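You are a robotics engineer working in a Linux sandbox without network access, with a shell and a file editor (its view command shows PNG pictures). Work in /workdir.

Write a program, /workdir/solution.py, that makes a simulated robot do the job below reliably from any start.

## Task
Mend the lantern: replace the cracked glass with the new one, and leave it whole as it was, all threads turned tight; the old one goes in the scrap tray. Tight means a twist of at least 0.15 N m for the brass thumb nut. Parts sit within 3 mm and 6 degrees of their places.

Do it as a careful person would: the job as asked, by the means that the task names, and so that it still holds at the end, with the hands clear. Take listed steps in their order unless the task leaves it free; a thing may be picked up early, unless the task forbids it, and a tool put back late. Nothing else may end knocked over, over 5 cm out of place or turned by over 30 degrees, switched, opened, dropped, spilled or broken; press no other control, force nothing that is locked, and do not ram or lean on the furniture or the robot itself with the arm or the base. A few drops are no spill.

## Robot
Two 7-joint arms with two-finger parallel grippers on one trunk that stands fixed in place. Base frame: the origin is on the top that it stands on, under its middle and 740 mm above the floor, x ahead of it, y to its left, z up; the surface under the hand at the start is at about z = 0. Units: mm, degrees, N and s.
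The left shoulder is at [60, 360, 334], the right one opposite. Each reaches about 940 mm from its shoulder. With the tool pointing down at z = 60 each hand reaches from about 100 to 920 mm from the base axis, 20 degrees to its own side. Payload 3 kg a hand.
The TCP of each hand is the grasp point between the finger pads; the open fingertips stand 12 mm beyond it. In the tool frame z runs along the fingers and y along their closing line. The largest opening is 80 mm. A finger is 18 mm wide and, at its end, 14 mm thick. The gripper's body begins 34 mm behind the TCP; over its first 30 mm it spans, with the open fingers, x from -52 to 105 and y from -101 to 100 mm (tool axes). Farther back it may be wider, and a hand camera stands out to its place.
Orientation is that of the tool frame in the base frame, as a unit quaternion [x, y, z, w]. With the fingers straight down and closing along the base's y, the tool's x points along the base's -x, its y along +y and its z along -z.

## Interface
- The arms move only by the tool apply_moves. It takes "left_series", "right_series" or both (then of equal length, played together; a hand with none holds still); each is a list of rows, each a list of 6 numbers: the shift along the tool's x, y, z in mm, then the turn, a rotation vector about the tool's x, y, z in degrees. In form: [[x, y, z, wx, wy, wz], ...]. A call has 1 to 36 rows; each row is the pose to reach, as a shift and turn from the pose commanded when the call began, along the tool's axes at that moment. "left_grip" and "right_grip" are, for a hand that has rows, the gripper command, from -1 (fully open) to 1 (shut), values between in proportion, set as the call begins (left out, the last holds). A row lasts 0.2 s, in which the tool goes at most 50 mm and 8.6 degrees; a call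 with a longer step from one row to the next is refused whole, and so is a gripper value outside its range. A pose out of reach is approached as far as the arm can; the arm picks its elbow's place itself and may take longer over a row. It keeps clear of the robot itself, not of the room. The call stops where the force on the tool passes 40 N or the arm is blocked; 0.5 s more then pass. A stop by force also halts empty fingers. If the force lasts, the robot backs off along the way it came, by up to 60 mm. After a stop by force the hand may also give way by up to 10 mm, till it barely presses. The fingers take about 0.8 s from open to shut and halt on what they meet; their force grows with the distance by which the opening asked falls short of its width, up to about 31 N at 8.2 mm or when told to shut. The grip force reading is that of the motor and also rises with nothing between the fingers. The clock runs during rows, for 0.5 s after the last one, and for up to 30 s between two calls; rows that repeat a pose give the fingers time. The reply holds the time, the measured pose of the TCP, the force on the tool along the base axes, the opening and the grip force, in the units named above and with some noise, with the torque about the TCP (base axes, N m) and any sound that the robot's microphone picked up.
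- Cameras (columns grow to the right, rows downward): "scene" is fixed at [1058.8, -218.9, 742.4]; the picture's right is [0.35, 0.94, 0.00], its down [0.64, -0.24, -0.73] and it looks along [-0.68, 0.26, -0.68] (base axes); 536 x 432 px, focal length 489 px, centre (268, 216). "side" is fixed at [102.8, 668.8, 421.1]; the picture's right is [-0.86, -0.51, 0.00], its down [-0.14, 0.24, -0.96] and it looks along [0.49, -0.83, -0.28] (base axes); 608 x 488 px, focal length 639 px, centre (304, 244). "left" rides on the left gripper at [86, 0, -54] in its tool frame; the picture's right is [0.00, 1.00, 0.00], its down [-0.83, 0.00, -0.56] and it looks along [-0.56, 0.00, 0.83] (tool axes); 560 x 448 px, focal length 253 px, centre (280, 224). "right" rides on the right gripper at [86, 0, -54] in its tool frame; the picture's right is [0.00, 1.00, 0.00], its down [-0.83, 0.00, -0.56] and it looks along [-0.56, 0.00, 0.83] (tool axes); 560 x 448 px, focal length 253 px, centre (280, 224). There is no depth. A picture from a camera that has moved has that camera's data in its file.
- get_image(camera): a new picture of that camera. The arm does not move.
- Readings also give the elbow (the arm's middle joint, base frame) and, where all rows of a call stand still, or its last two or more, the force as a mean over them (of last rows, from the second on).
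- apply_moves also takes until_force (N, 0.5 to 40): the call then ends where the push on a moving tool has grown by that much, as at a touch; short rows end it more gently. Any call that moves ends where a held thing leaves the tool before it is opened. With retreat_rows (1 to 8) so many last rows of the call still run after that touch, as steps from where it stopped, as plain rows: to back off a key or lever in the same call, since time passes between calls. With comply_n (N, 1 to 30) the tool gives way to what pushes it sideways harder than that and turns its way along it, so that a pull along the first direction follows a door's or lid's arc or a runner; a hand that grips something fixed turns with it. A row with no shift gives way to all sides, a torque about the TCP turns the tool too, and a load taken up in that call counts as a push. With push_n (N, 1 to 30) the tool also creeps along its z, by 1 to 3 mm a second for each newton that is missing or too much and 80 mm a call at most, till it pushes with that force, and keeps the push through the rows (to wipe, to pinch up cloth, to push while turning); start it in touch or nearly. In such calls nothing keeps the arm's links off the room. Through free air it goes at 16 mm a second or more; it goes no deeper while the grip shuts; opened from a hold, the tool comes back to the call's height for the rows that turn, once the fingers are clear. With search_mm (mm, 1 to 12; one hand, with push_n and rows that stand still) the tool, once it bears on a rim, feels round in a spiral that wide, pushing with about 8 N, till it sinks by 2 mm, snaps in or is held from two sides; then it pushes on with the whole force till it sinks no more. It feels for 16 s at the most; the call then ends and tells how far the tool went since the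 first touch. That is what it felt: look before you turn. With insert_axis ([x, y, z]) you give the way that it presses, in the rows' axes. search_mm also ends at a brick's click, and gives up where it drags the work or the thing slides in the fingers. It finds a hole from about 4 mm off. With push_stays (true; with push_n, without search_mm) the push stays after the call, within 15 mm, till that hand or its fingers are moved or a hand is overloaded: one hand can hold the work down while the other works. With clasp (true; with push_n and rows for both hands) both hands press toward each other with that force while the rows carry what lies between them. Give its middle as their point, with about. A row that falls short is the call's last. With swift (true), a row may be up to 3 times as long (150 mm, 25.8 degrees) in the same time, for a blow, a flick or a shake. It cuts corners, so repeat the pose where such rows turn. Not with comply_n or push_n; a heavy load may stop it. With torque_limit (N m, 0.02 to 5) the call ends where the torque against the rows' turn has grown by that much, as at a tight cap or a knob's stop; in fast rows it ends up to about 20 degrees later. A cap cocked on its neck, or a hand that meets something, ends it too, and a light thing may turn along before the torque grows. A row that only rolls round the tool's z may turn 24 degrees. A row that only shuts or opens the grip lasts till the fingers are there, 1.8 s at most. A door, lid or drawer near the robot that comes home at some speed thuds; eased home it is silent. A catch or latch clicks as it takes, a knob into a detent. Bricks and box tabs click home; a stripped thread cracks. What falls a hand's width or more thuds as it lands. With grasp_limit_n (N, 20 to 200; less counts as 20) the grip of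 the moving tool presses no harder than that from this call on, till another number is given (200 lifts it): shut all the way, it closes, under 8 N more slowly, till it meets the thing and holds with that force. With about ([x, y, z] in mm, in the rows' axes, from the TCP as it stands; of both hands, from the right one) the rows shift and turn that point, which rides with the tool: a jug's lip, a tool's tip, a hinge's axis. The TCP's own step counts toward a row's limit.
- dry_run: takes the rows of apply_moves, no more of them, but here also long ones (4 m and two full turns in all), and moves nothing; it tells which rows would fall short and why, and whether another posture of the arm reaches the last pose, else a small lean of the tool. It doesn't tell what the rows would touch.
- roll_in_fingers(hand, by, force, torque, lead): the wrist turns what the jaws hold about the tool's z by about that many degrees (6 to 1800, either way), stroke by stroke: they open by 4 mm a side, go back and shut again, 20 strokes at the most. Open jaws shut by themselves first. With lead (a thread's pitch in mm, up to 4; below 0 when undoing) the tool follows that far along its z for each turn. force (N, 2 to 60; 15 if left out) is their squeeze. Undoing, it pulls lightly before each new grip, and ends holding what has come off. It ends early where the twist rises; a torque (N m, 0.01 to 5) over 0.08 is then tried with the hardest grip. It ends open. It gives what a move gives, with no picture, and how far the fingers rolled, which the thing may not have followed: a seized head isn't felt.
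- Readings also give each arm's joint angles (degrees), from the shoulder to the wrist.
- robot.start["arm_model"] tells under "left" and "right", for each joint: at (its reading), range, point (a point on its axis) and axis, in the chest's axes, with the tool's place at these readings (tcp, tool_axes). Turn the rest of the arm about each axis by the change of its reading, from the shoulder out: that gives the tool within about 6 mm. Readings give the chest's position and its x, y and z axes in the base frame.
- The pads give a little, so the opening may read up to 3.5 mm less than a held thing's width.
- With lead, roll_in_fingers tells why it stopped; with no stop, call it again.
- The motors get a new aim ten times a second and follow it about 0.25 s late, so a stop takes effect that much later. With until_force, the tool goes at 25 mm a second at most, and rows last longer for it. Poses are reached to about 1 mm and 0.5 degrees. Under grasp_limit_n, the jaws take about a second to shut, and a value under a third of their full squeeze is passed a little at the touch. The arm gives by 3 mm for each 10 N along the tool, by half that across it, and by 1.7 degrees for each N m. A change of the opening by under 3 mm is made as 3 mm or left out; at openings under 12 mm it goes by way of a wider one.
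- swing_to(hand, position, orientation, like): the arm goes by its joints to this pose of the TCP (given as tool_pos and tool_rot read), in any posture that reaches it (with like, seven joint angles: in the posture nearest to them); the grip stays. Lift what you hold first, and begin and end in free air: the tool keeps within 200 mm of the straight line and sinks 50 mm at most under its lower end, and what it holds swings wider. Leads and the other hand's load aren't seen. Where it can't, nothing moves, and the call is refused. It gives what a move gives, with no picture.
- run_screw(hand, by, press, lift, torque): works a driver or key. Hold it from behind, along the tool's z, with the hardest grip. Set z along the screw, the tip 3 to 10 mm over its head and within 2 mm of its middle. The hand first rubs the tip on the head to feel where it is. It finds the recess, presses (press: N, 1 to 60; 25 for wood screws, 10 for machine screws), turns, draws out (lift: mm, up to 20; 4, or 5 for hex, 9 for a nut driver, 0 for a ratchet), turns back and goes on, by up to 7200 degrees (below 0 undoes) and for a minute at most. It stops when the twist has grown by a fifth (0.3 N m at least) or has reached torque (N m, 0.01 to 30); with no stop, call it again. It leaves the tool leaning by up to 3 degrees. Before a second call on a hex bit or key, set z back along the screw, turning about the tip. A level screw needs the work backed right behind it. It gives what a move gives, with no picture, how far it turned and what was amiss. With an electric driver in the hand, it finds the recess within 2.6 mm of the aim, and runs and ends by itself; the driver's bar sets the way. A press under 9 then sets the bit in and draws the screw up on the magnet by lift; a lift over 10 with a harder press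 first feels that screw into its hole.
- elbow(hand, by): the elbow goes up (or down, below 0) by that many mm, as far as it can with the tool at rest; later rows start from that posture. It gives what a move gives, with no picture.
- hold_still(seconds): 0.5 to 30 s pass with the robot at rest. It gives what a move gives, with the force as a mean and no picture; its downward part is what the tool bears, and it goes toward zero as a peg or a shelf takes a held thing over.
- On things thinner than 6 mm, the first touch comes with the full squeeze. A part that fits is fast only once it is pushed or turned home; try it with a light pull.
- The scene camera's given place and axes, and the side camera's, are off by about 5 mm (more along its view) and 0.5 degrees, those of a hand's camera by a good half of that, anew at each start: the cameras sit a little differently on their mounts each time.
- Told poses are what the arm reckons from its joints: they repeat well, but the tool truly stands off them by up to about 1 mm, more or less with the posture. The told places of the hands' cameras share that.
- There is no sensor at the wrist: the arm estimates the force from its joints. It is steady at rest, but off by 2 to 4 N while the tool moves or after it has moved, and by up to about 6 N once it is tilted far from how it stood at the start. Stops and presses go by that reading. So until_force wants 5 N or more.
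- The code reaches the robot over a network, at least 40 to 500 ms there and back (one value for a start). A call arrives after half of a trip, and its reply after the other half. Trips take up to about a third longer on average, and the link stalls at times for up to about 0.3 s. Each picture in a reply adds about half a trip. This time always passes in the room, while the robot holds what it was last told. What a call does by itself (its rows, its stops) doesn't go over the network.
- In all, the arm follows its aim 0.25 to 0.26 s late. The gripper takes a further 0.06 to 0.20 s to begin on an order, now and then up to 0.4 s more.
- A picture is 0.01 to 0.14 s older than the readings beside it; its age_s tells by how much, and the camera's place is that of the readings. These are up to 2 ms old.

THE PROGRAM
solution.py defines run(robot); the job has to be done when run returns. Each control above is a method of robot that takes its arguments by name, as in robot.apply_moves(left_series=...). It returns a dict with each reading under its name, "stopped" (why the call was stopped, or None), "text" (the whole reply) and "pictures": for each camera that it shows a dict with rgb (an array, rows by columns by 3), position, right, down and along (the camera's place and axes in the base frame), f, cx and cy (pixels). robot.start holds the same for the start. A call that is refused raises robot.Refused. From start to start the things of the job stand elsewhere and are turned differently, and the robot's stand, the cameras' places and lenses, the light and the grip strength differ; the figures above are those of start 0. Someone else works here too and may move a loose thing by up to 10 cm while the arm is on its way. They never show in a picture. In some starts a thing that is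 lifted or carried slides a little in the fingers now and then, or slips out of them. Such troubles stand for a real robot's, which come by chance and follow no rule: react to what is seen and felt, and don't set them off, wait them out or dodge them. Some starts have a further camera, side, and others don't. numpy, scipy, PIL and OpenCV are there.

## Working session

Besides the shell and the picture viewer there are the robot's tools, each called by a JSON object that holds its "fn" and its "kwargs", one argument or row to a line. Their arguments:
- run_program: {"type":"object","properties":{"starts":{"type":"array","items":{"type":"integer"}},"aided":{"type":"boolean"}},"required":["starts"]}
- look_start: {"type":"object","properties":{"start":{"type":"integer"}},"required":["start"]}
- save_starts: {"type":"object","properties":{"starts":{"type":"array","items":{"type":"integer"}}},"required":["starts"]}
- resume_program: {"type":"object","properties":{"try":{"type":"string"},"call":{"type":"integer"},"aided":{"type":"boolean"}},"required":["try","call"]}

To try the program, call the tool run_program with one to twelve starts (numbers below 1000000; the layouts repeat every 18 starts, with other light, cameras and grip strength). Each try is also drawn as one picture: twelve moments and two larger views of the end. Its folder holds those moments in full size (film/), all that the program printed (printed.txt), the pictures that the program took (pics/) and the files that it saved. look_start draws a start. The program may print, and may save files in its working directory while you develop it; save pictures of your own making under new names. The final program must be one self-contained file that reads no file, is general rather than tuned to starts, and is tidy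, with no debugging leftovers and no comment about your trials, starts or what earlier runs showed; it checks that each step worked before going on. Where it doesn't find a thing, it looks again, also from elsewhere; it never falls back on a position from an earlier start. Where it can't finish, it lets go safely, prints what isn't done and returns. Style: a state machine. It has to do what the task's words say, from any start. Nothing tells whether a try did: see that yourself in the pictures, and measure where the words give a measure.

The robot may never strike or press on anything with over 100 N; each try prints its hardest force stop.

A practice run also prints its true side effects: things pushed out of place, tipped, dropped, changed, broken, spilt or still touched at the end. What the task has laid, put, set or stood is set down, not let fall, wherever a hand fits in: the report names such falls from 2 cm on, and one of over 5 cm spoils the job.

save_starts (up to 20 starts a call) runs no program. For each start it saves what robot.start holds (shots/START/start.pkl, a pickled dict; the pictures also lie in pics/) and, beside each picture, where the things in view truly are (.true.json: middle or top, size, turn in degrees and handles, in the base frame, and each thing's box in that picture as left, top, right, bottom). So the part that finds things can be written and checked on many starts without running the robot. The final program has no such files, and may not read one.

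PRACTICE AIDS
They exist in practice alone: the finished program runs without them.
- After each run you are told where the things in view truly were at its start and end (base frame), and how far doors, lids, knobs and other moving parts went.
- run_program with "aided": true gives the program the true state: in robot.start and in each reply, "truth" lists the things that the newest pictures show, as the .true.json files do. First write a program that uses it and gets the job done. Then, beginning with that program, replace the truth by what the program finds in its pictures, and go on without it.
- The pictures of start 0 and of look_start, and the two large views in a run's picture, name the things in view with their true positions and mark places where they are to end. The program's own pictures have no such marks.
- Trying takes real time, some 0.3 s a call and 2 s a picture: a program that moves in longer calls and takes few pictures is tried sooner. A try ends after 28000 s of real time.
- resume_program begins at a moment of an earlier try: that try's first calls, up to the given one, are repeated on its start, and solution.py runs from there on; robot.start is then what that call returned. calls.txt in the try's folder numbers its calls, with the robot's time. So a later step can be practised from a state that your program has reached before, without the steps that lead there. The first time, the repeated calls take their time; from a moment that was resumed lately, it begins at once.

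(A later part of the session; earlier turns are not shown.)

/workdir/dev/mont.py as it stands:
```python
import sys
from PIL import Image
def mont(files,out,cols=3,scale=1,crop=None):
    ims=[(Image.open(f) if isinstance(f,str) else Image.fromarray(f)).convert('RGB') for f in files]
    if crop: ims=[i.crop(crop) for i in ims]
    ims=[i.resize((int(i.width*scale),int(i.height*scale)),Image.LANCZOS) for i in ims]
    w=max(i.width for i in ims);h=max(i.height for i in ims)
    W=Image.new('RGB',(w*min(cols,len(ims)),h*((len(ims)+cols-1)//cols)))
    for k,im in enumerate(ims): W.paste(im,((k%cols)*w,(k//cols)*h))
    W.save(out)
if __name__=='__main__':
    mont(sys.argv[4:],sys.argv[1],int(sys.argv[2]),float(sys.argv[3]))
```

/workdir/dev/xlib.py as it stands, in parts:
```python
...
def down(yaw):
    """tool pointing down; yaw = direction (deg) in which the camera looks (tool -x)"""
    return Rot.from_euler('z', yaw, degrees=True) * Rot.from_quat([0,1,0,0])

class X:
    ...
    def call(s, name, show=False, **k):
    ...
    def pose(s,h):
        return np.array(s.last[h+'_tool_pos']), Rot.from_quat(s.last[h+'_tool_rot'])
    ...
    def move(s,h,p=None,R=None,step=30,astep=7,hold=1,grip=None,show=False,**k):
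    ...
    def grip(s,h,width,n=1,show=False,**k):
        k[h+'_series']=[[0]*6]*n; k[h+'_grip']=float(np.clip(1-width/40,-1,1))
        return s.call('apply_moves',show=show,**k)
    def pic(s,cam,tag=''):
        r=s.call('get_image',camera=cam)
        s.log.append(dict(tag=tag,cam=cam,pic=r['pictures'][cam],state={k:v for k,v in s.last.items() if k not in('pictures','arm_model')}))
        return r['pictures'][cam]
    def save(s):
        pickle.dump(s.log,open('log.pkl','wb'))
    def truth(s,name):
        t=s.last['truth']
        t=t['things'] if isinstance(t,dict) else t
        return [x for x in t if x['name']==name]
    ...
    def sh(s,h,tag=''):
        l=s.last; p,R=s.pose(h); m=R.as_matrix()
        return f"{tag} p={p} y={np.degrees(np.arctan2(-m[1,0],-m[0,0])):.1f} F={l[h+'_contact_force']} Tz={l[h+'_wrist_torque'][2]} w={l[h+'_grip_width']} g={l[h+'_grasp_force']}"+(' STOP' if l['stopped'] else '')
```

{"fn": "resume_program", "kwargs": {
  "try": "005_start0",
  "call": 106,
  "aided": true
}}

```text
start 0: the program ran to its end; ended at 506 s after 384 calls; force stops 0; side effects: lantern nut2 is still touched; picture: runs/006_start0/film.png
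truly, at the start (base frame, mm): glass middle [233.0, 79.0, 55.0], turned 7.0 degrees; lantern roof middle [389.0, -35.0, 161.0], turned 135.0 degrees; brass thumb nut middle [428.0, -74.0, 137.0], turned 135.0 degrees; brass thumb nut middle [350.0, 3.0, 137.0], turned 135.0 degrees; cracked glass middle [389.0, -35.0, 73.0], turned 135.0 degrees; lantern scrap top [620.0, -150.0, 4.0], turned 154.0 degrees; leaflet middle [225.0, -255.0, 133.0], turned 126.0 degrees; scrap tray middle [620.0, -150.0, 18.0], turned 154.0 degrees; lantern foot middle [389.0, -35.0, 71.0], turned 135.0 degrees
truly, at the end (base frame, mm): glass middle [233.0, 79.0, 55.0], turned 7.0 degrees; lantern roof middle [390.0, -35.0, 161.0], turned 136.0 degrees; brass thumb nut middle [430.0, -73.0, 137.0], turned 137.0 degrees; brass thumb nut middle [350.0, 3.0, 143.0], turned 122.0 degrees; cracked glass middle [390.0, -36.0, 73.0], turned 136.0 degrees; lantern scrap top [620.0, -150.0, 4.0], turned 154.0 degrees; lantern foot middle [390.0, -35.0, 71.0], turned 136.0 degrees; leaflet middle [225.0, -255.0, 133.0], turned 126.0 degrees; scrap tray middle [620.0, -150.0, 18.0], turned 154.0 degrees
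oot [390.0, -35.0, 71.0] 137.0
      pull 55 p=[349.4   3.1 154.4] y=-10.1 F=[1.5, 0.0, -0.9] Tz=-0.01 w=24.5 g=17.9 nut [350.0, 3.0, 145.0] -52.0 t0 foot [390.0, -35.0, 71.0] 137.0
56 p=[349.6   3.  154.2] y=-10.1 F=[1.1, -0.9, 1.1] Tz=0.05 w=22.7 g=18.7 nut [350.0, 3.0, 143.0] 11.0 t0 foot [390.0, -35.0, 71.0] 137.0
      pull 56 p=[349.6   3.3 155. ] y=-10.2 F=[1.0, -1.2, -0.6] Tz=0.01 w=22.7 g=18.5 nut [350.0, 3.0, 144.0] 11.0 t0 foot [390.0, -35.0, 71.0] 137.0
57 p=[349.4   3.1 153.7] y=-10.1 F=[0.2, 0.7, 0.9] Tz=0.14 w=24.5 g=17.9 nut [350.0, 3.0, 143.0] 79.0 t0 foot [390.0, -35.0, 71.0] 136.0
      pull 57 p=[349.4   3.2 155.6] y=-10.1 F=[0.4, 0.6, -0.6] Tz=0.09 w=24.5 g=18.3 nut [350.0, 3.0, 145.0] 79.0 t0 foot [390.0, -35.0, 71.0] 136.0
58 p=[349.6   3.4 153.7] y=-10.1 F=[1.0, 0.7, 0.9] Tz=-0.21 w=22.7 g=18.1 nut [350.0, 3.0, 143.0] 148.0 t0 foot [390.0, -35.0, 71.0] 136.0
      pull 58 p=[349.6   3.3 155.7] y=-10.1 F=[0.8, 0.6, -0.2] Tz=-0.32 w=22.7 g=18.1 nut [350.0, 3.0, 145.0] 148.0 t0 foot [390.0, -35.0, 71.0] 136.0
59 p=[349.6   3.  154.5] y=-10.0 F=[1.5, 0.9, 0.3] Tz=-0.28 w=24.5 g=17.7 nut [349.0, 3.0, 143.0] -142.0 t0 foot [390.0, -35.0, 71.0] 136.0
      pull 59 p=[349.7   3.2 155.8] y=-10.0 F=[1.2, 0.5, -0.1] Tz=-0.29 w=24.5 g=18.3 nut [349.0, 3.0, 145.0] -142.0 t0 foot [390.0, -35.0, 71.0] 136.0
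60 p=[349.7   3.3 154.2] y=-10.1 F=[0.8, -0.3, 1.2] Tz=-0.17 w=22.7 g=19.1 nut [350.0, 3.0, 143.0] -79.0 t1 foot [390.0, -35.0, 71.0] 136.0
      pull 60 p=[349.9   3.2 156.1] y=-10.1 F=[1.0, -0.1, 0.3] Tz=-0.12 w=22.7 g=18.4 nut [350.0, 3.0, 145.0] -79.0 t1 foot [390.0, -35.0, 71.0] 136.0
61 p=[349.4   3.2 155.2] y=-10.1 F=[0.9, 0.2, -0.1] Tz=-0.05 w=24.5 g=18.8 nut [350.0, 3.0, 143.0] -10.0 t0 foot [390.0, -35.0, 71.0] 136.0
      pull 61 p=[349.5   3.3 156. ] y=-10.1 F=[0.8, 0.3, -1.3] Tz=-0.01 w=24.5 g=17.8 nut [350.0, 3.0, 144.0] -11.0 t0 foot [390.0, -35.0, 71.0] 136.0
62 p=[349.3   3.3 155. ] y=-10.1 F=[-0.2, 0.4, 2.6] Tz=-0.11 w=22.7 g=17.7 nut [350.0, 3.0, 143.0] 58.0 t0 foot [390.0, -35.0, 71.0] 136.0
      pull 62 p=[349.5   3.5 156.1] y=-10.1 F=[0.0, 0.2, 1.4] Tz=-0.09 w=22.7 g=19.0 nut [350.0, 3.0, 145.0] 58.0 t0 foot [390.0, -35.0, 71.0] 136.0
63 p=[349.6   3.3 155.5] y=-10.0 F=[1.0, -0.3, 0.1] Tz=-0.04 w=24.5 g=18.2 nut [350.0, 3.0, 143.0] 128.0 t0 foot [390.0, -35.0, 71.0] 136.0
      pull 63 p=[349.8   3.1 156.6] y=-10.1 F=[0.9, -0.4, -0.7] Tz=-0.04 w=24.5 g=18.1 nut [350.0, 3.0, 145.0] 128.0 t0 foot [390.0, -35.0, 71.0] 136.0
```

```bash
cd /workdir; head -50 runs/006_start0/printed.txt | sed 's/foot.*//; s/y=-*[0-9.]* //; s/ g=[0-9.]*//' 
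```

```text
16 p=[350.1   2.6 146.2] F=[-1.5, -3.9, 0.9] Tz=-0.11 w=23.0 nut [350.0, 2.0, 141.0] -167.0 t0 
      pull 16 p=[350.2   2.7 146.2] F=[-0.8, -4.1, -1.7] Tz=-0.15 w=23.0 nut [350.0, 2.0, 141.0] -167.0 t0 
17 p=[349.5   2.6 145.9] F=[-2.2, -2.0, 0.1] Tz=-0.07 w=24.5 nut [350.0, 2.0, 141.0] -97.0 t0 
      pull 17 p=[349.5   2.8 145.9] F=[-1.2, -2.5, -2.7] Tz=-0.12 w=24.5 nut [350.0, 2.0, 141.0] -97.0 t0 
18 p=[349.1   2.7 146.3] F=[-2.2, -1.8, 0.2] Tz=-0.16 w=23.0 nut [350.0, 2.0, 141.0] -33.0 t0 
      pull 18 p=[349.1   2.9 146.3] F=[-1.1, -2.8, -2.3] Tz=-0.24 w=23.0 nut [350.0, 3.0, 141.0] -32.0 t0 
19 p=[349.2   2.5 146.9] F=[-0.9, -5.1, 0.7] Tz=-0.05 w=24.5 nut [350.0, 2.0, 141.0] 38.0 t0 
      pull 19 p=[349.3   2.6 146.9] F=[-0.1, -5.7, -1.9] Tz=-0.07 w=24.5 nut [350.0, 2.0, 141.0] 38.0 t0 
20 p=[349.    3.  146.4] F=[-3.4, -2.2, 1.2] Tz=-0.24 w=23.0 nut [350.0, 3.0, 141.0] 102.0 t0 
      pull 20 p=[349.    3.  146.5] F=[-1.8, -1.5, -3.7] Tz=-0.28 w=23.0 nut [350.0, 3.0, 141.0] 102.0 t0 
21 p=[349.2   2.6 147. ] F=[0.2, 2.9, 0.4] Tz=-0.04 w=24.5 nut [350.0, 3.0, 141.0] 173.0 t0 
      pull 21 p=[349.2   2.7 147. ] F=[0.9, -0.6, -2.9] Tz=-0.05 w=24.5 nut [350.0, 3.0, 141.0] 173.0 t0 
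22 p=[349.5   2.3 147.1] F=[-1.2, -2.8, 0.6] Tz=-0.29 w=23.0 nut [350.0, 2.0, 142.0] -123.0 t0 
      pull 22 p=[349.6   2.5 147.1] F=[-0.3, -3.1, -2.2] Tz=-0.36 w=23.0 nut [350.0, 2.0, 142.0] -123.0 t0 
23 p=[349.2   2.6 147.3] F=[-1.2, -5.3, 0.7] Tz=-0.33 w=24.5 nut [350.0, 2.0, 142.0] -52.0 t0 
      pull 23 p=[349.2   2.7 147.3] F=[-0.2, -5.9, -1.8] Tz=-0.34 w=24.5 nut [350.0, 2.0, 142.0] -52.0 t0 
24 p=[349.    2.9 147.3] F=[-4.4, -2.1, 1.8] Tz=-0.17 w=23.0 nut [350.0, 2.0, 142.0] 12.0 t0 
      pull 24 p=[349.1   3.1 147.3] F=[-2.0, -1.3, -3.2] Tz=-0.19 w=23.0 nut [350.0, 3.0, 142.0] 12.0 t0 
25 p=[349.    2.7 147.8] F=[-0.3, -1.5, 0.6] Tz=-0.07 w=24.5 nut [349.0, 2.0, 142.0] 83.0 t0 
      pull 25 p=[349.    2.7 147.8] F=[0.7, -2.1, -2.1] Tz=-0.09 w=24.5 nut [350.0, 2.0, 142.0] 83.0 t0 
26 p=[349.2   2.7 148.2] F=[-2.3, -4.1, 0.4] Tz=-0.11 w=23.0 nut [350.0, 2.0, 142.0] 147.0 t0 
      pull 26 p=[349.3   2.8 148.2] F=[-0.8, -5.1, -2.6] Tz=-0.16 w=23.0 nut [350.0, 2.0, 142.0] 148.0 t0 
27 p=[349.3   2.9 147.9] F=[-0.3, -2.7, -0.2] Tz=-0.1 w=24.5 nut [350.0, 2.0, 143.0] -143.0 t0 
      pull 27 p=[349.3   2.9 147.9] F=[0.5, -3.4, -2.8] Tz=-0.07 w=24.5 nut [350.0, 2.0, 143.0] -143.0 t0 
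28 p=[349.1   2.8 148.2] F=[-0.8, -3.0, 1.2] Tz=-0.11 w=23.0 nut [350.0, 2.0, 143.0] -78.0 t0 
      pull 28 p=[349.1   2.8 148.2] F=[0.2, -4.0, -1.4] Tz=-0.12 w=23.0 nut [350.0, 2.0, 143.0] -78.0 t0 
29 p=[349.3   2.7 148.7] F=[0.3, -1.8, 0.5] Tz=-0.14 w=24.5 nut [350.0, 2.0, 143.0] -8.0 t0 
      pull 29 p=[349.2   3.1 148.8] F=[0.9, -2.7, -2.1] Tz=-0.13 w=24.5 nut [350.0, 2.0, 143.0] -8.0 t0 
30 p=[349.    2.8 148.8] F=[-1.7, -2.7, 1.0] Tz=-0.1 w=23.0 nut [350.0, 2.0, 143.0] 57.0 t0 
      pull 30 p=[349.1   2.9 148.8] F=[-1.1, -3.0, -1.5] Tz=-0.1 w=23.0 nut [350.0, 3.0, 143.0] 57.0 t0 
31 p=[349.2   2.9 149.1] F=[2.3, 0.3, 2.0] Tz=-0.25 w=24.5 nut [350.0, 3.0, 143.0] 127.0 t0 
      pull 31 p=[349.2   2.9 149.2] F=[2.8, -0.1, -1.0] Tz=-0.25 w=24.5 nut [350.0, 3.0, 143.0] 127.0 t0 
32 p=[349.2   3.1 148.9] F=[1.4, 0.0, 1.8] Tz=-0.08 w=23.0 nut [350.0, 3.0, 143.0] -168.0 t0 
      pull 32 p=[349.2   3.1 150.1] F=[1.2, -0.1, 0.5] Tz=-0.14 w=23.0 nut [350.0, 3.0, 145.0] -168.0 t0 
33 p=[349.3   3.1 149.5] F=[1.1, -0.7, 1.1] Tz=-0.11 w=24.5 nut [349.0, 3.0, 143.0] -98.0 t0 
      pull 33 p=[349.2   3.1 150.2] F=[0.9, -0.2, 0.9] Tz=-0.2 w=24.5 nut [349.0, 3.0, 144.0] -98.0 t0 
34 p=[349.5   3.2 149.2] F=[0.3, 1.4, 0.3] Tz=-0.03 w=23.0 nut [350.0, 3.0, 143.0] -34.0 t0 
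      pull 34 p=[349.3   3.  150.9] F=[0.5, 1.3, -0.4] Tz=-0.12 w=23.0 nut [349.0, 3.0, 145.0] -34.0 t0 
35 p=[349.6   3.3 149.9] F=[2.0, 1.4, -0.7] Tz=-0.01 w=24.5 nut [349.0, 3.0, 143.0] 36.0 t0 
      pull 35 p=[349.5   3.2 150.6] F=[2.2, 1.2, -1.3] Tz=-0.08 w=24.5 nut [349.0, 3.0, 144.0] 36.0 t0 
36 p=[349.6   2.8 149.7] F=[1.7, 0.2, 0.0] Tz=0.05 w=22.7 nut [349.0, 3.0, 143.0] 102.0 t0 
      pull 36 p=[349.6   2.9 151. ] F=[2.1, 0.5, -0.7] Tz=-0.03 w=22.7 nut [349.0, 3.0, 145.0] 102.0 t0 
37 p=[349.5   3.  149.7] F=[0.4, -0.1, 1.0] Tz=-0.17 w=24.5 nut [349.0, 3.0, 143.0] 172.0 t0 
      pull 37 p=[349.4   3.1 151.5] F=[0.5, -0.4, 0.2] Tz=-0.2 w=24.5 nut [349.0, 3.0, 145.0] 172.0 t0 
38 p=[349.8   2.9 149.8] F=[2.1, -0.9, 1.3] Tz=-0.04 w=22.7 nut [349.0, 3.0, 144.0] -124.0 t1 
      pull 38 p=[349.7   2.9 151.3] F=[2.0, -1.0, 0.5] Tz=-0.08 w=22.7 nut [349.0, 3.0, 145.0] -124.0 t1 
39 p=[349.4   3.1 150.1] F=[-1.3, 1.5, 1.6] Tz=-0.24 w=24.5 nut [350.0, 3.0, 143.0] -54.0 t0 
      pull 39 p=[349.4   3.1 151.5] F=[0.8, 1.1, 0.2] Tz=-0.3 w=24.5 nut [350.0, 3.0, 145.0] -54.0 t0 
40 p=[349.5   3.  150.2] F=[1.7, 0.3, -0.4] Tz=-0.06 w=22.7 nut [350.0, 3.0, 143.0] 11.0 t0 
      pull 40 p=[349.1   3.4 152.3] F=[1.6, 0.6, -1.4] Tz=-0.13 w=22.7 nut [350.0, 3.0, 146.0] 11.0 t0 
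```

```bash
cd /workdir; sed -n 20,34p runs/005_start0/calls.txt | tr '\n' ';'; cd dev; cat > e6.py <<'EOF'
def run(robot):
    x=X(robot); h='left'
    p0=np.array([349.8,3.0,146])
    def nut():
        n=min(x.truth('brass thumb nut'),key=lambda t:np.linalg.norm(np.array(t['centre'])[:2]-p0[:2])); f=x.truth('lantern foot')[0]
        return f"nut {n['centre']} {n['yaw']} foot {f['centre']} {f['yaw']}"
    x.pic(h); print(x.sh(h),nut())
    x.grip(h,0,grasp_limit_n=200)
    for a in [25,15,5,-5,-10]+list(range(-12,-42,-2)):
        x.move(h,p0,down(-45+a),hold=1); print(x.sh(h,a),nut())
    x.grip(h,32); print(x.sh(h,a),nut())
    x.move(h,p0+[0,0,80])
    c=np.array(x.truth('lantern foot')[0]['centre']); c[2]=0
    x.move(h,c+[0,0,230],down(-45),grip=0)
    x.move(h,c+[0,0,168],until_force=8); x.pic(h); x.pic('side')
    x.call('hold_still',seconds=1); print(x.sh(h),x.last['left_mean force'])
    x.grip(h,0); print(x.sh(h)); x.pic(h)
    x.move(h,c+[0,0,183],step=3); 
    x.call('hold_still',seconds=1); print(x.sh(h),x.last['left_mean force'],nut()); x.pic(h); x.pic('side')
    x.move(h,c+[0,0,168],step=3); 
    x.call('hold_still',seconds=1); print(x.sh(h),x.last['left_mean force'],nut())
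    x.save()
EOF
cat xlib.py e6.py > ../solution.py
```

```text
20 23.0 s apply_moves;21 23.9 s apply_moves;22 24.6 s apply_moves;23 25.4 s apply_moves;24 26.2 s apply_moves;25 27.1 s apply_moves;26 27.9 s apply_moves;27 29.2 s apply_moves;28 29.3 s get_image;29 31.0 s apply_moves;30 32.6 s apply_moves;31 33.8 s apply_moves;32 35.4 s apply_moves;33 35.6 s get_image;34 36.6 s apply_moves;
```

{"fn": "resume_program", "kwargs": {
  "try": "005_start0",
  "call": 28,
  "aided": true
}}

```text
start 0: the program ran to its end; ended at 70 s after 37 calls; force stops 0; side effects: lantern roof is still touched; picture: runs/007_start0/film.png
truly, at the start (base frame, mm): glass middle [233.0, 79.0, 55.0], turned 7.0 degrees; lantern roof middle [389.0, -35.0, 161.0], turned 135.0 degrees; brass thumb nut middle [428.0, -74.0, 137.0], turned 135.0 degrees; brass thumb nut middle [350.0, 3.0, 137.0], turned 135.0 degrees; cracked glass middle [389.0, -35.0, 73.0], turned 135.0 degrees; lantern scrap top [620.0, -150.0, 4.0], turned 154.0 degrees; leaflet middle [225.0, -255.0, 133.0], turned 126.0 degrees; scrap tray middle [620.0, -150.0, 18.0], turned 154.0 degrees; lantern foot middle [389.0, -35.0, 71.0], turned 135.0 degrees
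truly, at the end (base frame, mm): glass middle [233.0, 79.0, 55.0], turned 7.0 degrees; lantern roof middle [390.0, -35.0, 161.0], turned 134.0 degrees; brass thumb nut middle [428.0, -75.0, 138.0], turned 134.0 degrees; brass thumb nut middle [352.0, 4.0, 138.0], turned 125.0 degrees; cracked glass middle [390.0, -35.0, 73.0], turned 134.0 degrees; lantern scrap top [620.0, -150.0, 4.0], turned 154.0 degrees; lantern foot middle [390.0, -35.0, 71.0], turned 134.0 degrees; leaflet middle [225.0, -255.0, 133.0], turned 126.0 degrees; scrap tray middle [620.0, -150.0, 18.0], turned 154.0 degrees
145.9] y=-58.4 F=[5.9, 1.1, 1.6] Tz=-0.06 w=22.7 g=31.1 nut [352.0, 3.0, 137.0] 144.0 foot [390.0, -36.0, 71.0] 134.0
-16 p=[351.6   3.9 145.9] y=-60.4 F=[3.4, 2.6, 1.7] Tz=-0.13 w=22.7 g=30.5 nut [352.0, 3.0, 137.0] 142.0 foot [390.0, -36.0, 71.0] 134.0
-18 p=[351.6   3.9 145.9] y=-62.3 F=[4.3, 1.5, 0.9] Tz=-0.19 w=22.7 g=30.4 nut [352.0, 3.0, 137.0] 140.0 foot [390.0, -36.0, 71.0] 134.0
-20 p=[351.6   3.9 145.9] y=-64.5 F=[3.1, 2.6, 0.5] Tz=-0.06 w=22.7 g=31.0 nut [352.0, 3.0, 137.0] 138.0 foot [390.0, -36.0, 71.0] 134.0
-22 p=[351.6   3.9 145.9] y=-66.5 F=[4.1, 2.9, 0.4] Tz=-0.09 w=22.7 g=30.1 nut [352.0, 3.0, 137.0] 136.0 foot [390.0, -36.0, 71.0] 134.0
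-24 p=[351.6   3.9 145.9] y=-68.4 F=[3.9, 2.2, 0.9] Tz=0.0 w=22.7 g=30.2 nut [352.0, 3.0, 137.0] 135.0 foot [390.0, -36.0, 71.0] 134.0
-26 p=[351.6   3.9 145.9] y=-70.0 F=[3.0, 1.7, 1.7] Tz=0.17 w=22.7 g=30.3 nut [352.0, 3.0, 137.0] 133.0 foot [390.0, -36.0, 71.0] 134.0
-28 p=[351.6   3.9 145.9] y=-71.9 F=[3.3, 0.8, 1.2] Tz=0.11 w=22.7 g=30.2 nut [352.0, 3.0, 137.0] 131.0 foot [390.0, -36.0, 71.0] 134.0
-30 p=[351.6   4.  145.9] y=-74.2 F=[3.7, 0.6, 1.7] Tz=0.09 w=22.7 g=31.0 nut [352.0, 3.0, 137.0] 130.0 foot [390.0, -36.0, 71.0] 134.0
-32 p=[351.6   4.1 145.9] y=-75.8 F=[3.1, 1.2, 2.3] Tz=0.2 w=22.7 g=30.4 nut [352.0, 3.0, 137.0] 128.0 foot [390.0, -36.0, 71.0] 134.0
-34 p=[351.6   4.2 145.9] y=-78.1 F=[4.4, 0.5, 1.7] Tz=0.23 w=22.7 g=30.5 nut [352.0, 3.0, 137.0] 126.0 foot [390.0, -36.0, 71.0] 134.0
-36 p=[351.6   4.2 145.9] y=-79.8 F=[4.0, 0.7, 2.2] Tz=0.25 w=22.7 g=30.3 nut [352.0, 3.0, 137.0] 125.0 foot [390.0, -36.0, 71.0] 134.0
-38 p=[351.6   4.5 145.8] y=-81.7 F=[2.5, 2.4, 2.5] Tz=0.27 w=23.0 g=30.9 nut [352.0, 3.0, 137.0] 125.0 foot [390.0, -36.0, 71.0] 134.0
-40 p=[351.7   4.2 145.7] y=-84.1 F=[3.0, 1.2, 1.7] Tz=0.28 w=23.0 g=31.2 nut [352.0, 3.0, 137.0] 125.0 foot [390.0, -36.0, 71.0] 134.0
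-40 p=[350.3   3.7 145.7] y=-85.2 F=[0.3, 0.4, 1.0] Tz=-0.14 w=32.0 g=0.1 nut [352.0, 3.0, 137.0] 125.0 foot [390.0, -36.0, 71.0] 134.0
 p=[390.7 -36.  168.5] y=-44.9 F=[2.7, 0.9, 1.9] Tz=0.07 w=40.0 g=0.0 [2.78, 0.84, 1.96]
 p=[390.5 -36.2 168.5] y=-44.9 F=[1.8, 0.1, 1.8] Tz=0.06 w=27.7 g=31.0
 p=[390.5 -35.2 182.1] y=-44.9 F=[1.3, -0.8, -19.6] Tz=-0.25 w=27.7 g=30.9 [1.34, -0.74, -19.64] nut [352.0, 4.0, 151.0] 125.0 foot [390.0, -35.0, 85.0] 134.0
 p=[390.  -35.4 168.8] y=-44.8 F=[1.3, 1.8, -14.2] Tz=-0.27 w=27.7 g=30.7 [1.11, 1.72, -14.37] nut [352.0, 4.0, 138.0] 125.0 foot [390.0, -35.0, 71.0] 134.0
```

```bash
cd /workdir; head -8 runs/007_start0/printed.txt; p=runs/007_start0/pics; ls $p/*.png | tr '\n' ' '; python3 - <<'EOF'
import sys,pickle; sys.path.insert(0,'dev')
from mont import *
import numpy as np
L=pickle.load(open('runs/007_start0/log.pkl','rb'))
a=Image.fromarray(L[3]['pic']['rgb']).crop((130,150,430,448)).resize((750,745),Image.LANCZOS)
b=Image.fromarray(L[2]['pic']['rgb']).crop((300,150,500,350)).resize((745,745),Image.LANCZOS)
mont([np.array(a),np.array(b)],'v/a.png')
EOF
```

```text
 p=[349.4   2.9 145.8] y=-10.3 F=[-3.9, -2.3, 2.1] Tz=-0.21 w=22.7 g=16.6 nut [350.0, 3.0, 138.0] -168.0 foot [389.0, -36.0, 71.0] 136.0
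25 p=[349.7   3.3 145.8] y=-19.7 F=[-4.3, -0.5, 1.3] Tz=-0.05 w=22.7 g=30.0 nut [350.0, 3.0, 138.0] -177.0 foot [389.0, -36.0, 71.0] 135.0
15 p=[351.6   3.7 146. ] y=-29.5 F=[3.1, 1.0, 1.4] Tz=0.0 w=22.7 g=30.7 nut [352.0, 3.0, 137.0] 173.0 foot [390.0, -36.0, 71.0] 134.0
5 p=[351.5   3.7 145.9] y=-39.8 F=[3.2, 2.0, 0.4] Tz=-0.26 w=22.7 g=29.9 nut [352.0, 3.0, 137.0] 163.0 foot [390.0, -36.0, 71.0] 134.0
-5 p=[351.6   3.8 145.9] y=-49.7 F=[3.9, -0.5, 1.3] Tz=-0.1 w=22.7 g=30.2 nut [352.0, 3.0, 137.0] 153.0 foot [390.0, -36.0, 71.0] 134.0
-10 p=[351.6   3.8 145.9] y=-54.5 F=[5.3, 1.1, 2.3] Tz=0.02 w=22.7 g=30.8 nut [352.0, 3.0, 137.0] 148.0 foot [390.0, -36.0, 71.0] 134.0
-12 p=[351.6   3.8 145.9] y=-56.7 F=[5.0, 1.1, 2.0] Tz=-0.17 w=22.7 g=30.4 nut [352.0, 3.0, 137.0] 146.0 foot [390.0, -36.0, 71.0] 134.0
-14 p=[351.6   3.9 145.9] y=-58.4 F=[5.9, 1.1, 1.6] Tz=-0.06 w=22.7 g=31.1 nut [352.0, 3.0, 137.0] 144.0 foot [390.0, -36.0, 71.0] 134.0
runs/007_start0/pics/036_left.png runs/007_start0/pics/037_left.png runs/007_start0/pics/068_left.png runs/007_start0/pics/069_side.png runs/007_start0/pics/073_left.png runs/007_start0/pics/076_left.png runs/007_start0/pics/077_side.png 
```

View /workdir/v/a.png

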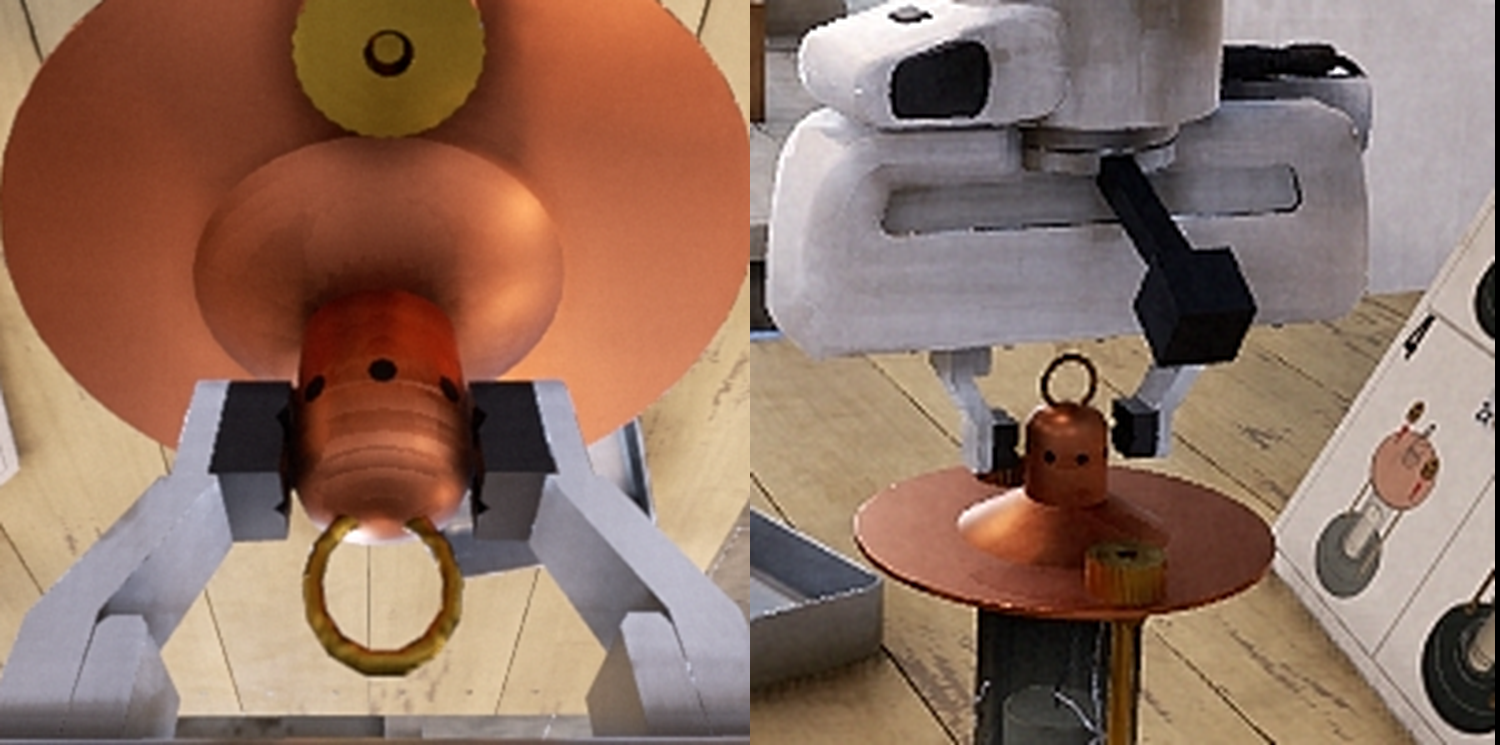

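```bash
cd /workdir/dev; cat > e7.py <<'EOF'
def run(robot):
    x=X(robot)
    def tr(n): return [np.array(t['centre']) for t in x.truth(n)]
    c=np.array([388.9,-35.4,0.]); u=np.array([-1,1,0])/2**.5; v=np.array([1,1,0])/2**.5
    park={'left':[420,480,380],'right':[520,-420,400]}
    def undo(h,a,yaw,spot):
        x.move(h,a+[0,0,330],down(yaw),grip=0)
        x.move(h,a+[0,0,175],down(yaw-35)); x.pic(h)
        p=a+[0,0,146]
        x.move(h,p,step=10)
        for i in range(45):
            rows=[[0]*6]+[[0,0,0,0,0,-70*k/4] for k in (1,2,3,4)]
            x.call('apply_moves',**{h+'_series':rows,h+'_grip':1.0}); x.cmd[h]=(p.copy(),down(yaw+35))
            if i<3 or i>29: print(x.sh(h,i),x.last['time_s'])
            if i>28:
                z=x.pose(h)[0][2]; x.move(h,p+[0,0,2.5])
                if x.pose(h)[0][2]-z>1.3: break
                x.move(h,p)
            rows=[[0]*6]+[[0,0,-.19*k/4,0,0,70*k/4] for k in (1,2,3,4)]
            x.call('apply_moves',**{h+'_series':rows,h+'_grip':1-32/40}); p[2]+=.19; x.cmd[h]=(p.copy(),down(yaw-35))
        x.pic(h)
        x.move(h,p+[0,0,20],down(yaw),step=5); x.pic(h); x.pic('side')
        x.move(h,spot+[0,0,200]); x.move(h,spot+[0,0,30]); x.move(h,spot+[0,0,12],until_force=5); print(x.sh(h,'set')); x.pic(h)
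        x.grip(h,45); x.move(h,spot+[0,0,60]); x.pic(h); x.move(h,spot+[0,0,330]); x.move(h,park[h],down(0))
    x.move('right',park['right'])
    undo('left',c+55*u,-45,c+130*v+70*u)
    undo('right',c-55*u,135,c+130*v-70*u)
    h='left'
    x.move(h,c+[0,0,330],down(-45),grip=0)
    for yaw in (-45,-90,-135):
        x.move(h,c+[0,0,225],down(yaw)); x.pic(h)
    x.move(h,c+[0,0,225],down(-45)); x.move(h,c+[0,0,166]); x.pic('side')
    for yaw in (-45,-52,-60,-67,-75,-90):
        x.move(h,c+[0,0,166],down(yaw)); x.grip(h,0); print(x.sh(h,yaw)); x.grip(h,40)
    x.save()
EOF
cat xlib.py e7.py > ../solution.py
```

```text
(no output)
```

{"fn": "run_program", "kwargs": {
  "starts": [0],
  "aided": true
}}

```text
start 0: the program ran to its end; ended at 347 s after 207 calls; force stops 2, the hardest at 40 N; side effects: none; picture: runs/008_start0/film.png
truly, at the start (base frame, mm): glass middle [233.0, 79.0, 55.0], turned 7.0 degrees; lantern roof middle [389.0, -35.0, 161.0], turned 135.0 degrees; brass thumb nut middle [428.0, -74.0, 137.0], turned 135.0 degrees; brass thumb nut middle [350.0, 3.0, 137.0], turned 135.0 degrees; cracked glass middle [389.0, -35.0, 73.0], turned 135.0 degrees; lantern scrap top [620.0, -150.0, 4.0], turned 154.0 degrees; leaflet middle [225.0, -255.0, 133.0], turned 126.0 degrees; scrap tray middle [620.0, -150.0, 18.0], turned 154.0 degrees; lantern foot middle [389.0, -35.0, 71.0], turned 135.0 degrees
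truly, at the end (base frame, mm): glass middle [232.0, 79.0, 55.0], turned 17.0 degrees; lantern roof middle [306.0, 157.0, 25.0], turned -2.0 degrees; brass thumb nut middle [536.0, 12.0, 6.0], turned 158.0 degrees; brass thumb nut middle [433.0, 105.0, 6.0], turned 159.0 degrees; cracked glass middle [387.0, -38.0, 73.0], turned 135.0 degrees; lantern scrap top [620.0, -150.0, 4.0], turned 154.0 degrees; lantern foot middle [386.0, -38.0, 71.0], turned 135.0 degrees; leaflet middle [225.0, -255.0, 133.0], turned 126.0 degrees; scrap tray middle [620.0, -150.0, 18.0], turned 154.0 degrees
0 p=[349.2   2.7 146.2] y=-9.9 F=[-0.6, -4.2, 1.1] Tz=0.12 w=22.7 g=30.8 11.1
1 p=[348.8   3.2 146.1] y=-9.8 F=[-3.7, -3.1, 0.1] Tz=0.02 w=24.1 g=30.7 15.1
2 p=[348.6   3.3 146.9] y=-9.6 F=[-2.7, -3.5, 0.7] Tz=-0.06 w=22.7 g=31.0 18.9
30 p=[350.3   3.5 151.7] y=-9.9 F=[1.5, 1.4, 0.9] Tz=-0.29 w=22.7 g=30.6 127.5
31 p=[349.8   3.5 152.3] y=-10.1 F=[1.1, -0.6, 1.0] Tz=-0.25 w=24.1 g=31.0 133.7
32 p=[349.8   3.7 152.1] y=-10.1 F=[-0.2, 0.7, 1.4] Tz=-0.08 w=22.7 g=30.7 139.4
set p=[432.1 105.9  96.6] y=-45.2 F=[0.7, 0.1, 2.6] Tz=-0.01 w=22.7 g=30.9 STOP
0 p=[428.2 -73.  146.7] y=170.0 F=[2.9, 2.7, -0.4] Tz=0.05 w=22.7 g=31.1 165.5
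1 p=[428.4 -73.  146.7] y=170.1 F=[3.1, 2.0, -0.2] Tz=-0.01 w=24.1 g=31.0 169.9
2 p=[428.6 -73.4 146.4] y=170.4 F=[2.6, 1.8, 0.1] Tz=-0.1 w=22.7 g=30.7 174.0
30 p=[428.2 -73.9 152.6] y=170.2 F=[0.3, -0.8, 0.3] Tz=0.02 w=22.7 g=30.8 280.1
31 p=[427.5 -74.3 153.2] y=170.1 F=[-1.3, -2.2, 4.4] Tz=-0.11 w=24.1 g=31.3 285.7
32 p=[427.8 -74.1 153.1] y=170.2 F=[0.4, -1.1, 0.7] Tz=0.0 w=22.7 g=31.1 291.3
set p=[535.4  12.1  38.1] y=135.7 F=[0.3, -1.3, -0.5] Tz=0.12 w=22.7 g=30.9 STOP
-45 p=[389.2 -35.1 166.1] y=-44.9 F=[1.2, -1.1, 1.9] Tz=-0.16 w=0.0 g=23.4
-52 p=[389.2 -35.1 165.9] y=-52.1 F=[-0.2, -1.3, 1.6] Tz=-0.13 w=0.0 g=24.3
-60 p=[389.1 -35.2 165.8] y=-60.0 F=[0.0, 0.0, 1.1] Tz=0.03 w=0.0 g=23.5
-67 p=[389.1 -35.2 165.6] y=-66.7 F=[-0.5, 0.1, 1.3] Tz=0.04 w=0.0 g=24.0
-75 p=[389.1 -35.2 166.5] y=-75.0 F=[-0.6, 0.9, 0.9] Tz=-0.2 w=0.0 g=24.0
-90 p=[389.1 -35.2 166.3] y=-89.8 F=[1.2, -0.1, -0.5] Tz=-0.03 w=0.0 g=24.5
```

View /workdir/runs/008_start0/film.png

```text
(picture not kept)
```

```bash
cd /workdir; python3 - <<'EOF'
import pickle
L=pickle.load(open('runs/008_start0/log.pkl','rb'))
for i,l in enumerate(L):
    s=l['state']
    print(i,l['cam'],s['time_s'],s['left_tool_pos'],s['right_tool_pos'],s['right_joint angles'],[(t['name'][-4:],[int(a) for a in t['centre']]) for t in s['truth'] if t['name'] in('lantern roof','brass thumb nut')])
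EOF
sed -n 76,98p runs/008_start0/calls.txt | tr '\n' ';'; sed -n 166,192p runs/008_start0/calls.txt | tr '\n' ';'
```

```text
0 left 7.6 [349.4, 4.0, 174.8] [520.2, -420.0, 400.0] [-2.5, -17.0, -4.4, 126.9, -1.4, 70.0, -6.3] [('roof', [389, -35, 161]), (' nut', [428, -74, 137]), (' nut', [350, 3, 137])]
1 left 140.4 [349.8, 3.7, 154.3] [520.2, -419.8, 399.9] [-2.5, -17.0, -4.4, 126.9, -1.4, 70.0, -6.3] [('roof', [390, -35, 161]), (' nut', [429, -73, 137]), (' nut', [350, 4, 146])]
2 left 142.3 [350.2, 4.1, 172.8] [520.2, -419.8, 399.9] [-2.5, -17.0, -4.4, 126.9, -1.4, 70.0, -6.3] [('roof', [390, -35, 161]), (' nut', [429, -73, 137]), (' nut', [350, 4, 164])]
3 side 142.3 [350.2, 4.1, 172.8] [520.2, -419.8, 399.9] [-2.5, -17.0, -4.4, 126.9, -1.4, 70.0, -6.3] [('roof', [390, -35, 161]), (' nut', [429, -73, 137]), (' nut', [350, 4, 164])]
4 left 147.1 [432.1, 105.9, 96.6] [520.2, -420.0, 399.9] [-2.5, -17.0, -4.4, 126.9, -1.4, 70.0, -6.3] [('roof', [390, -35, 161]), (' nut', [429, -73, 137]), (' nut', [432, 106, 88])]
5 left 149.4 [432.6, 102.8, 92.9] [520.2, -420.1, 400.0] [-2.5, -17.0, -4.4, 126.9, -1.4, 70.0, -6.3] [('roof', [390, -35, 161]), (' nut', [429, -73, 137]), (' nut', [432, 105, 6])]
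6 right 162.2 [417.7, 477.9, 383.7] [427.6, -74.3, 175.1] [30.0, 1.1, 7.8, 143.6, -0.6, 35.2, -61.7] [('roof', [390, -35, 161]), (' nut', [429, -73, 137]), (' nut', [432, 105, 6])]
7 right 292.3 [417.7, 477.8, 383.7] [427.9, -74.2, 154.9] [11.0, 4.4, 26.5, 144.0, -3.7, 32.1, -129.5] [('roof', [388, -35, 161]), (' nut', [428, -74, 145]), (' nut', [432, 105, 6])]
8 right 294.5 [417.7, 477.8, 383.7] [427.3, -74.3, 172.7] [12.3, 1.6, 25.4, 143.8, -1.0, 34.7, -96.8] [('roof', [388, -35, 161]), (' nut', [427, -74, 163]), (' nut', [432, 105, 6])]
9 side 294.5 [417.7, 477.8, 383.7] [427.3, -74.3, 172.7] [12.3, 1.6, 25.4, 143.8, -1.0, 34.7, -96.8] [('roof', [388, -35, 161]), (' nut', [427, -74, 163]), (' nut', [432, 105, 6])]
10 right 299.8 [417.7, 477.8, 383.7] [535.4, 12.1, 38.1] [19.6, 38.6, 17.8, 113.1, -19.8, 31.5, -84.9] [('roof', [408, -20, 163]), (' nut', [535, 12, 28]), (' nut', [432, 105, 6])]
11 right 302.0 [417.7, 477.8, 383.7] [530.3, 6.7, 60.8] [17.8, 34.9, 19.5, 115.6, -18.5, 32.8, -86.3] [('roof', [393, -28, 171]), (' nut', [536, 12, 6]), (' nut', [432, 105, 6])]
12 left 315.7 [389.1, -34.9, 224.6] [515.2, -419.2, 400.9] [-16.7, -18.3, 8.4, 127.8, 2.5, 69.9, -9.4] [('roof', [306, 157, 25]), (' nut', [536, 12, 6]), (' nut', [433, 105, 6])]
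13 left 318.0 [389.0, -35.3, 225.0] [515.2, -419.1, 400.9] [-16.7, -18.3, 8.4, 127.8, 2.5, 69.9, -9.4] [('roof', [306, 157, 25]), (' nut', [536, 12, 6]), (' nut', [433, 105, 6])]
14 left 320.5 [389.2, -35.0, 224.6] [515.1, -419.1, 400.9] [-16.7, -18.3, 8.4, 127.8, 2.5, 69.9, -9.4] [('roof', [306, 157, 25]), (' nut', [536, 12, 6]), (' nut', [433, 105, 6])]
15 side 325.3 [389.2, -35.1, 166.0] [515.1, -419.2, 400.9] [-16.7, -18.3, 8.4, 127.8, 2.5, 69.9, -9.4] [('roof', [306, 157, 25]), (' nut', [536, 12, 6]), (' nut', [433, 105, 6])]
76 139.4 s apply_moves;77 140.4 s apply_moves;78 140.5 s get_image;79 142.3 s apply_moves;80 142.4 s get_image;81 142.6 s get_image;82 144.4 s apply_moves;83 146.0 s apply_moves;84 147.1 s apply_moves;85 147.1 s get_image;86 148.4 s apply_moves;87 149.4 s apply_moves;88 149.5 s get_image;89 152.0 s apply_moves;90 155.4 s apply_moves;91 160.2 s apply_moves;92 162.2 s apply_moves;93 162.2 s get_image;94 163.7 s apply_moves;95 165.5 s apply_moves;96 167.9 s apply_moves;97 169.9 s apply_moves;98 172.2 s apply_moves;166 292.3 s apply_moves;167 292.4 s get_image;168 294.5 s apply_moves;169 294.5 s get_image;170 294.7 s get_image;171 296.5 s apply_moves;172 298.6 s apply_moves;173 299.8 s apply_moves;174 299.9 s get_image;175 301.0 s apply_moves;176 302.0 s apply_moves;177 302.1 s get_image;178 304.9 s apply_moves;179 309.7 s apply_moves;180 314.1 s apply_moves;181 315.7 s apply_moves;182 315.8 s get_image;183 318.0 s apply_moves;184 318.1 s get_image;185 320.5 s apply_moves;186 320.6 s get_image;187 324.1 s apply_moves;188 325.3 s apply_moves;189 325.4 s get_image;190 326.4 s apply_moves;191 327.6 s apply_moves;192 328.8 s apply_moves;
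```

```bash
cd /workdir; python3 - <<'EOF'
import sys,pickle; sys.path.insert(0,'dev')
from mont import *
import numpy as np
L=pickle.load(open('runs/008_start0/log.pkl','rb'))
def c(i,b,s=(620,620)): return np.array(Image.fromarray(L[i]['pic']['rgb']).crop(b).resize(s,Image.LANCZOS))
mont([c(2,(160,130,400,370)),c(3,(340,200,470,330)),c(12,(160,50,400,290)),c(14,(160,50,400,290)),c(15,(310,230,500,420)),c(11,(160,130,400,370))],'v/a.png')
EOF
```

```text
(no output)
```

View /workdir/v/a.png

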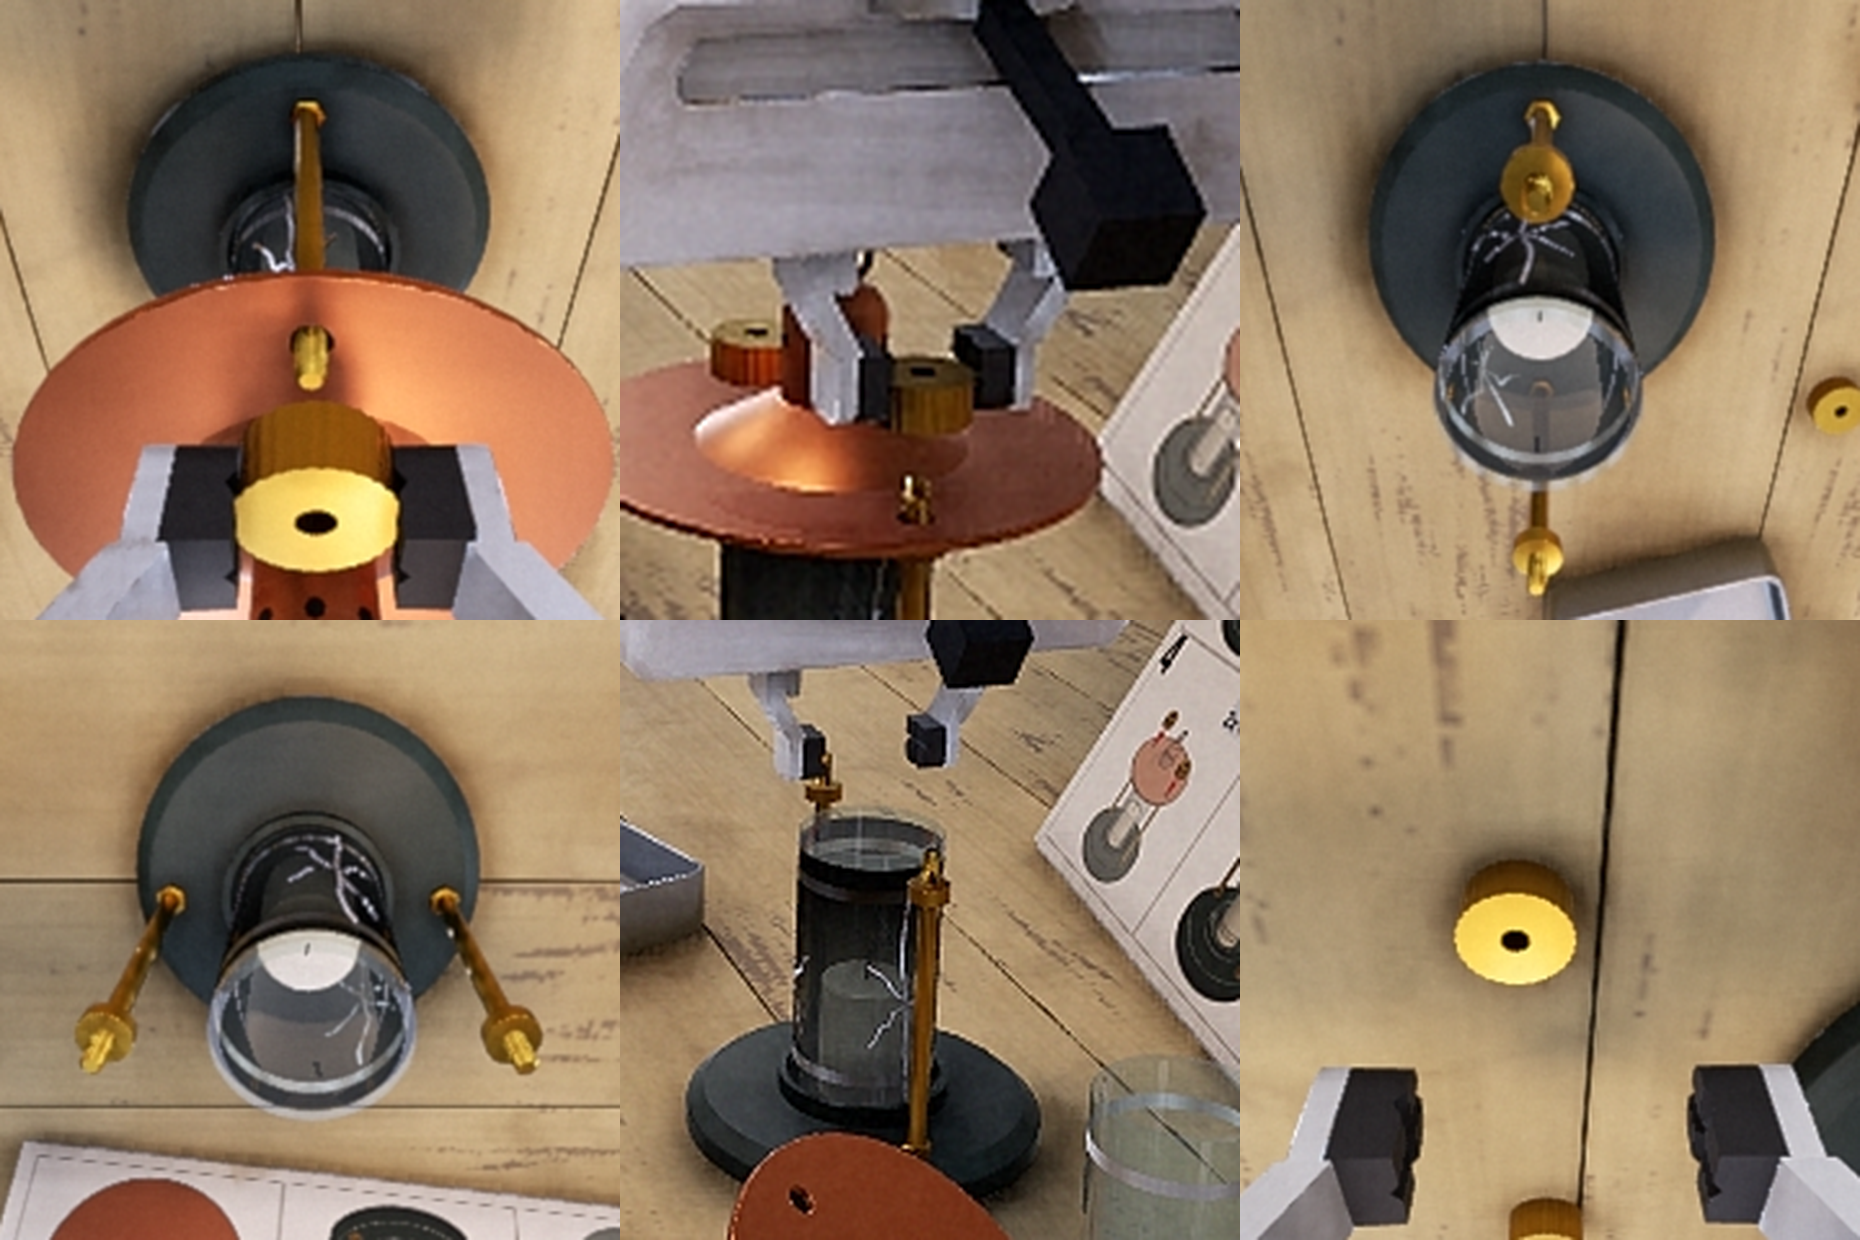

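```bash
cd /workdir/dev; cat > e8.py <<'EOF'
def run(robot):
    x=X(robot); h='left'
    c=np.array([386.6,-38,0.]); u=np.array([-1,1,0])/2**.5; v=np.array([1,1,0])/2**.5
    x.move(h,c+[0,0,170],down(-45),grip=-1); x.pic(h)
    x.move(h,c+[0,0,115],step=10); x.pic(h)
    for yaw in (-45,-52,-60,-45):
        x.move(h,c+[0,0,115],down(yaw)); x.grip(h,0); print(x.sh(h,yaw)); x.pic(h); x.tr('cracked glass'); x.grip(h,70)
    x.grip(h,0)
    x.move(h,c+[0,0,117])
    for d in (u,-u):
        for k in (1,2,3,4):
            x.move(h,c+[0,0,117]+k*d); print(x.sh(h,k)); x.tr('cracked glass')
        x.move(h,c+[0,0,117])
    x.move(h,c+[0,0,135],step=5); x.pic(h); x.pic('side')
    x.call('hold_still',seconds=.5); print(x.sh(h))
    x.move(h,c+[0,0,200],step=10); x.pic(h); x.pic('side')
    x.move(h,c+[0,0,260]); 
    t=np.array([620,-150,0.])
    x.move(h,t+[0,0,260]); x.pic(h)
    x.move(h,t+[0,0,125]); x.pic(h); x.move(h,t+[0,0,95],until_force=5); print(x.sh(h)); x.pic(h)
    x.grip(h,80); p,_=x.pose(h); x.move(h,p+[0,0,60]); x.pic(h); x.move(h,p+[0,0,160]); x.pic(h)
    for yaw in (-45,-90,-135):
        x.move(h,c+[0,0,200],down(yaw)); x.pic(h)
    x.move(h,c+[0,0,260],down(-45));x.pic('side');x.pic('scene')
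    x.save()
EOF
cat xlib.py e8.py > ../solution.py
```

```text
(no output)
```

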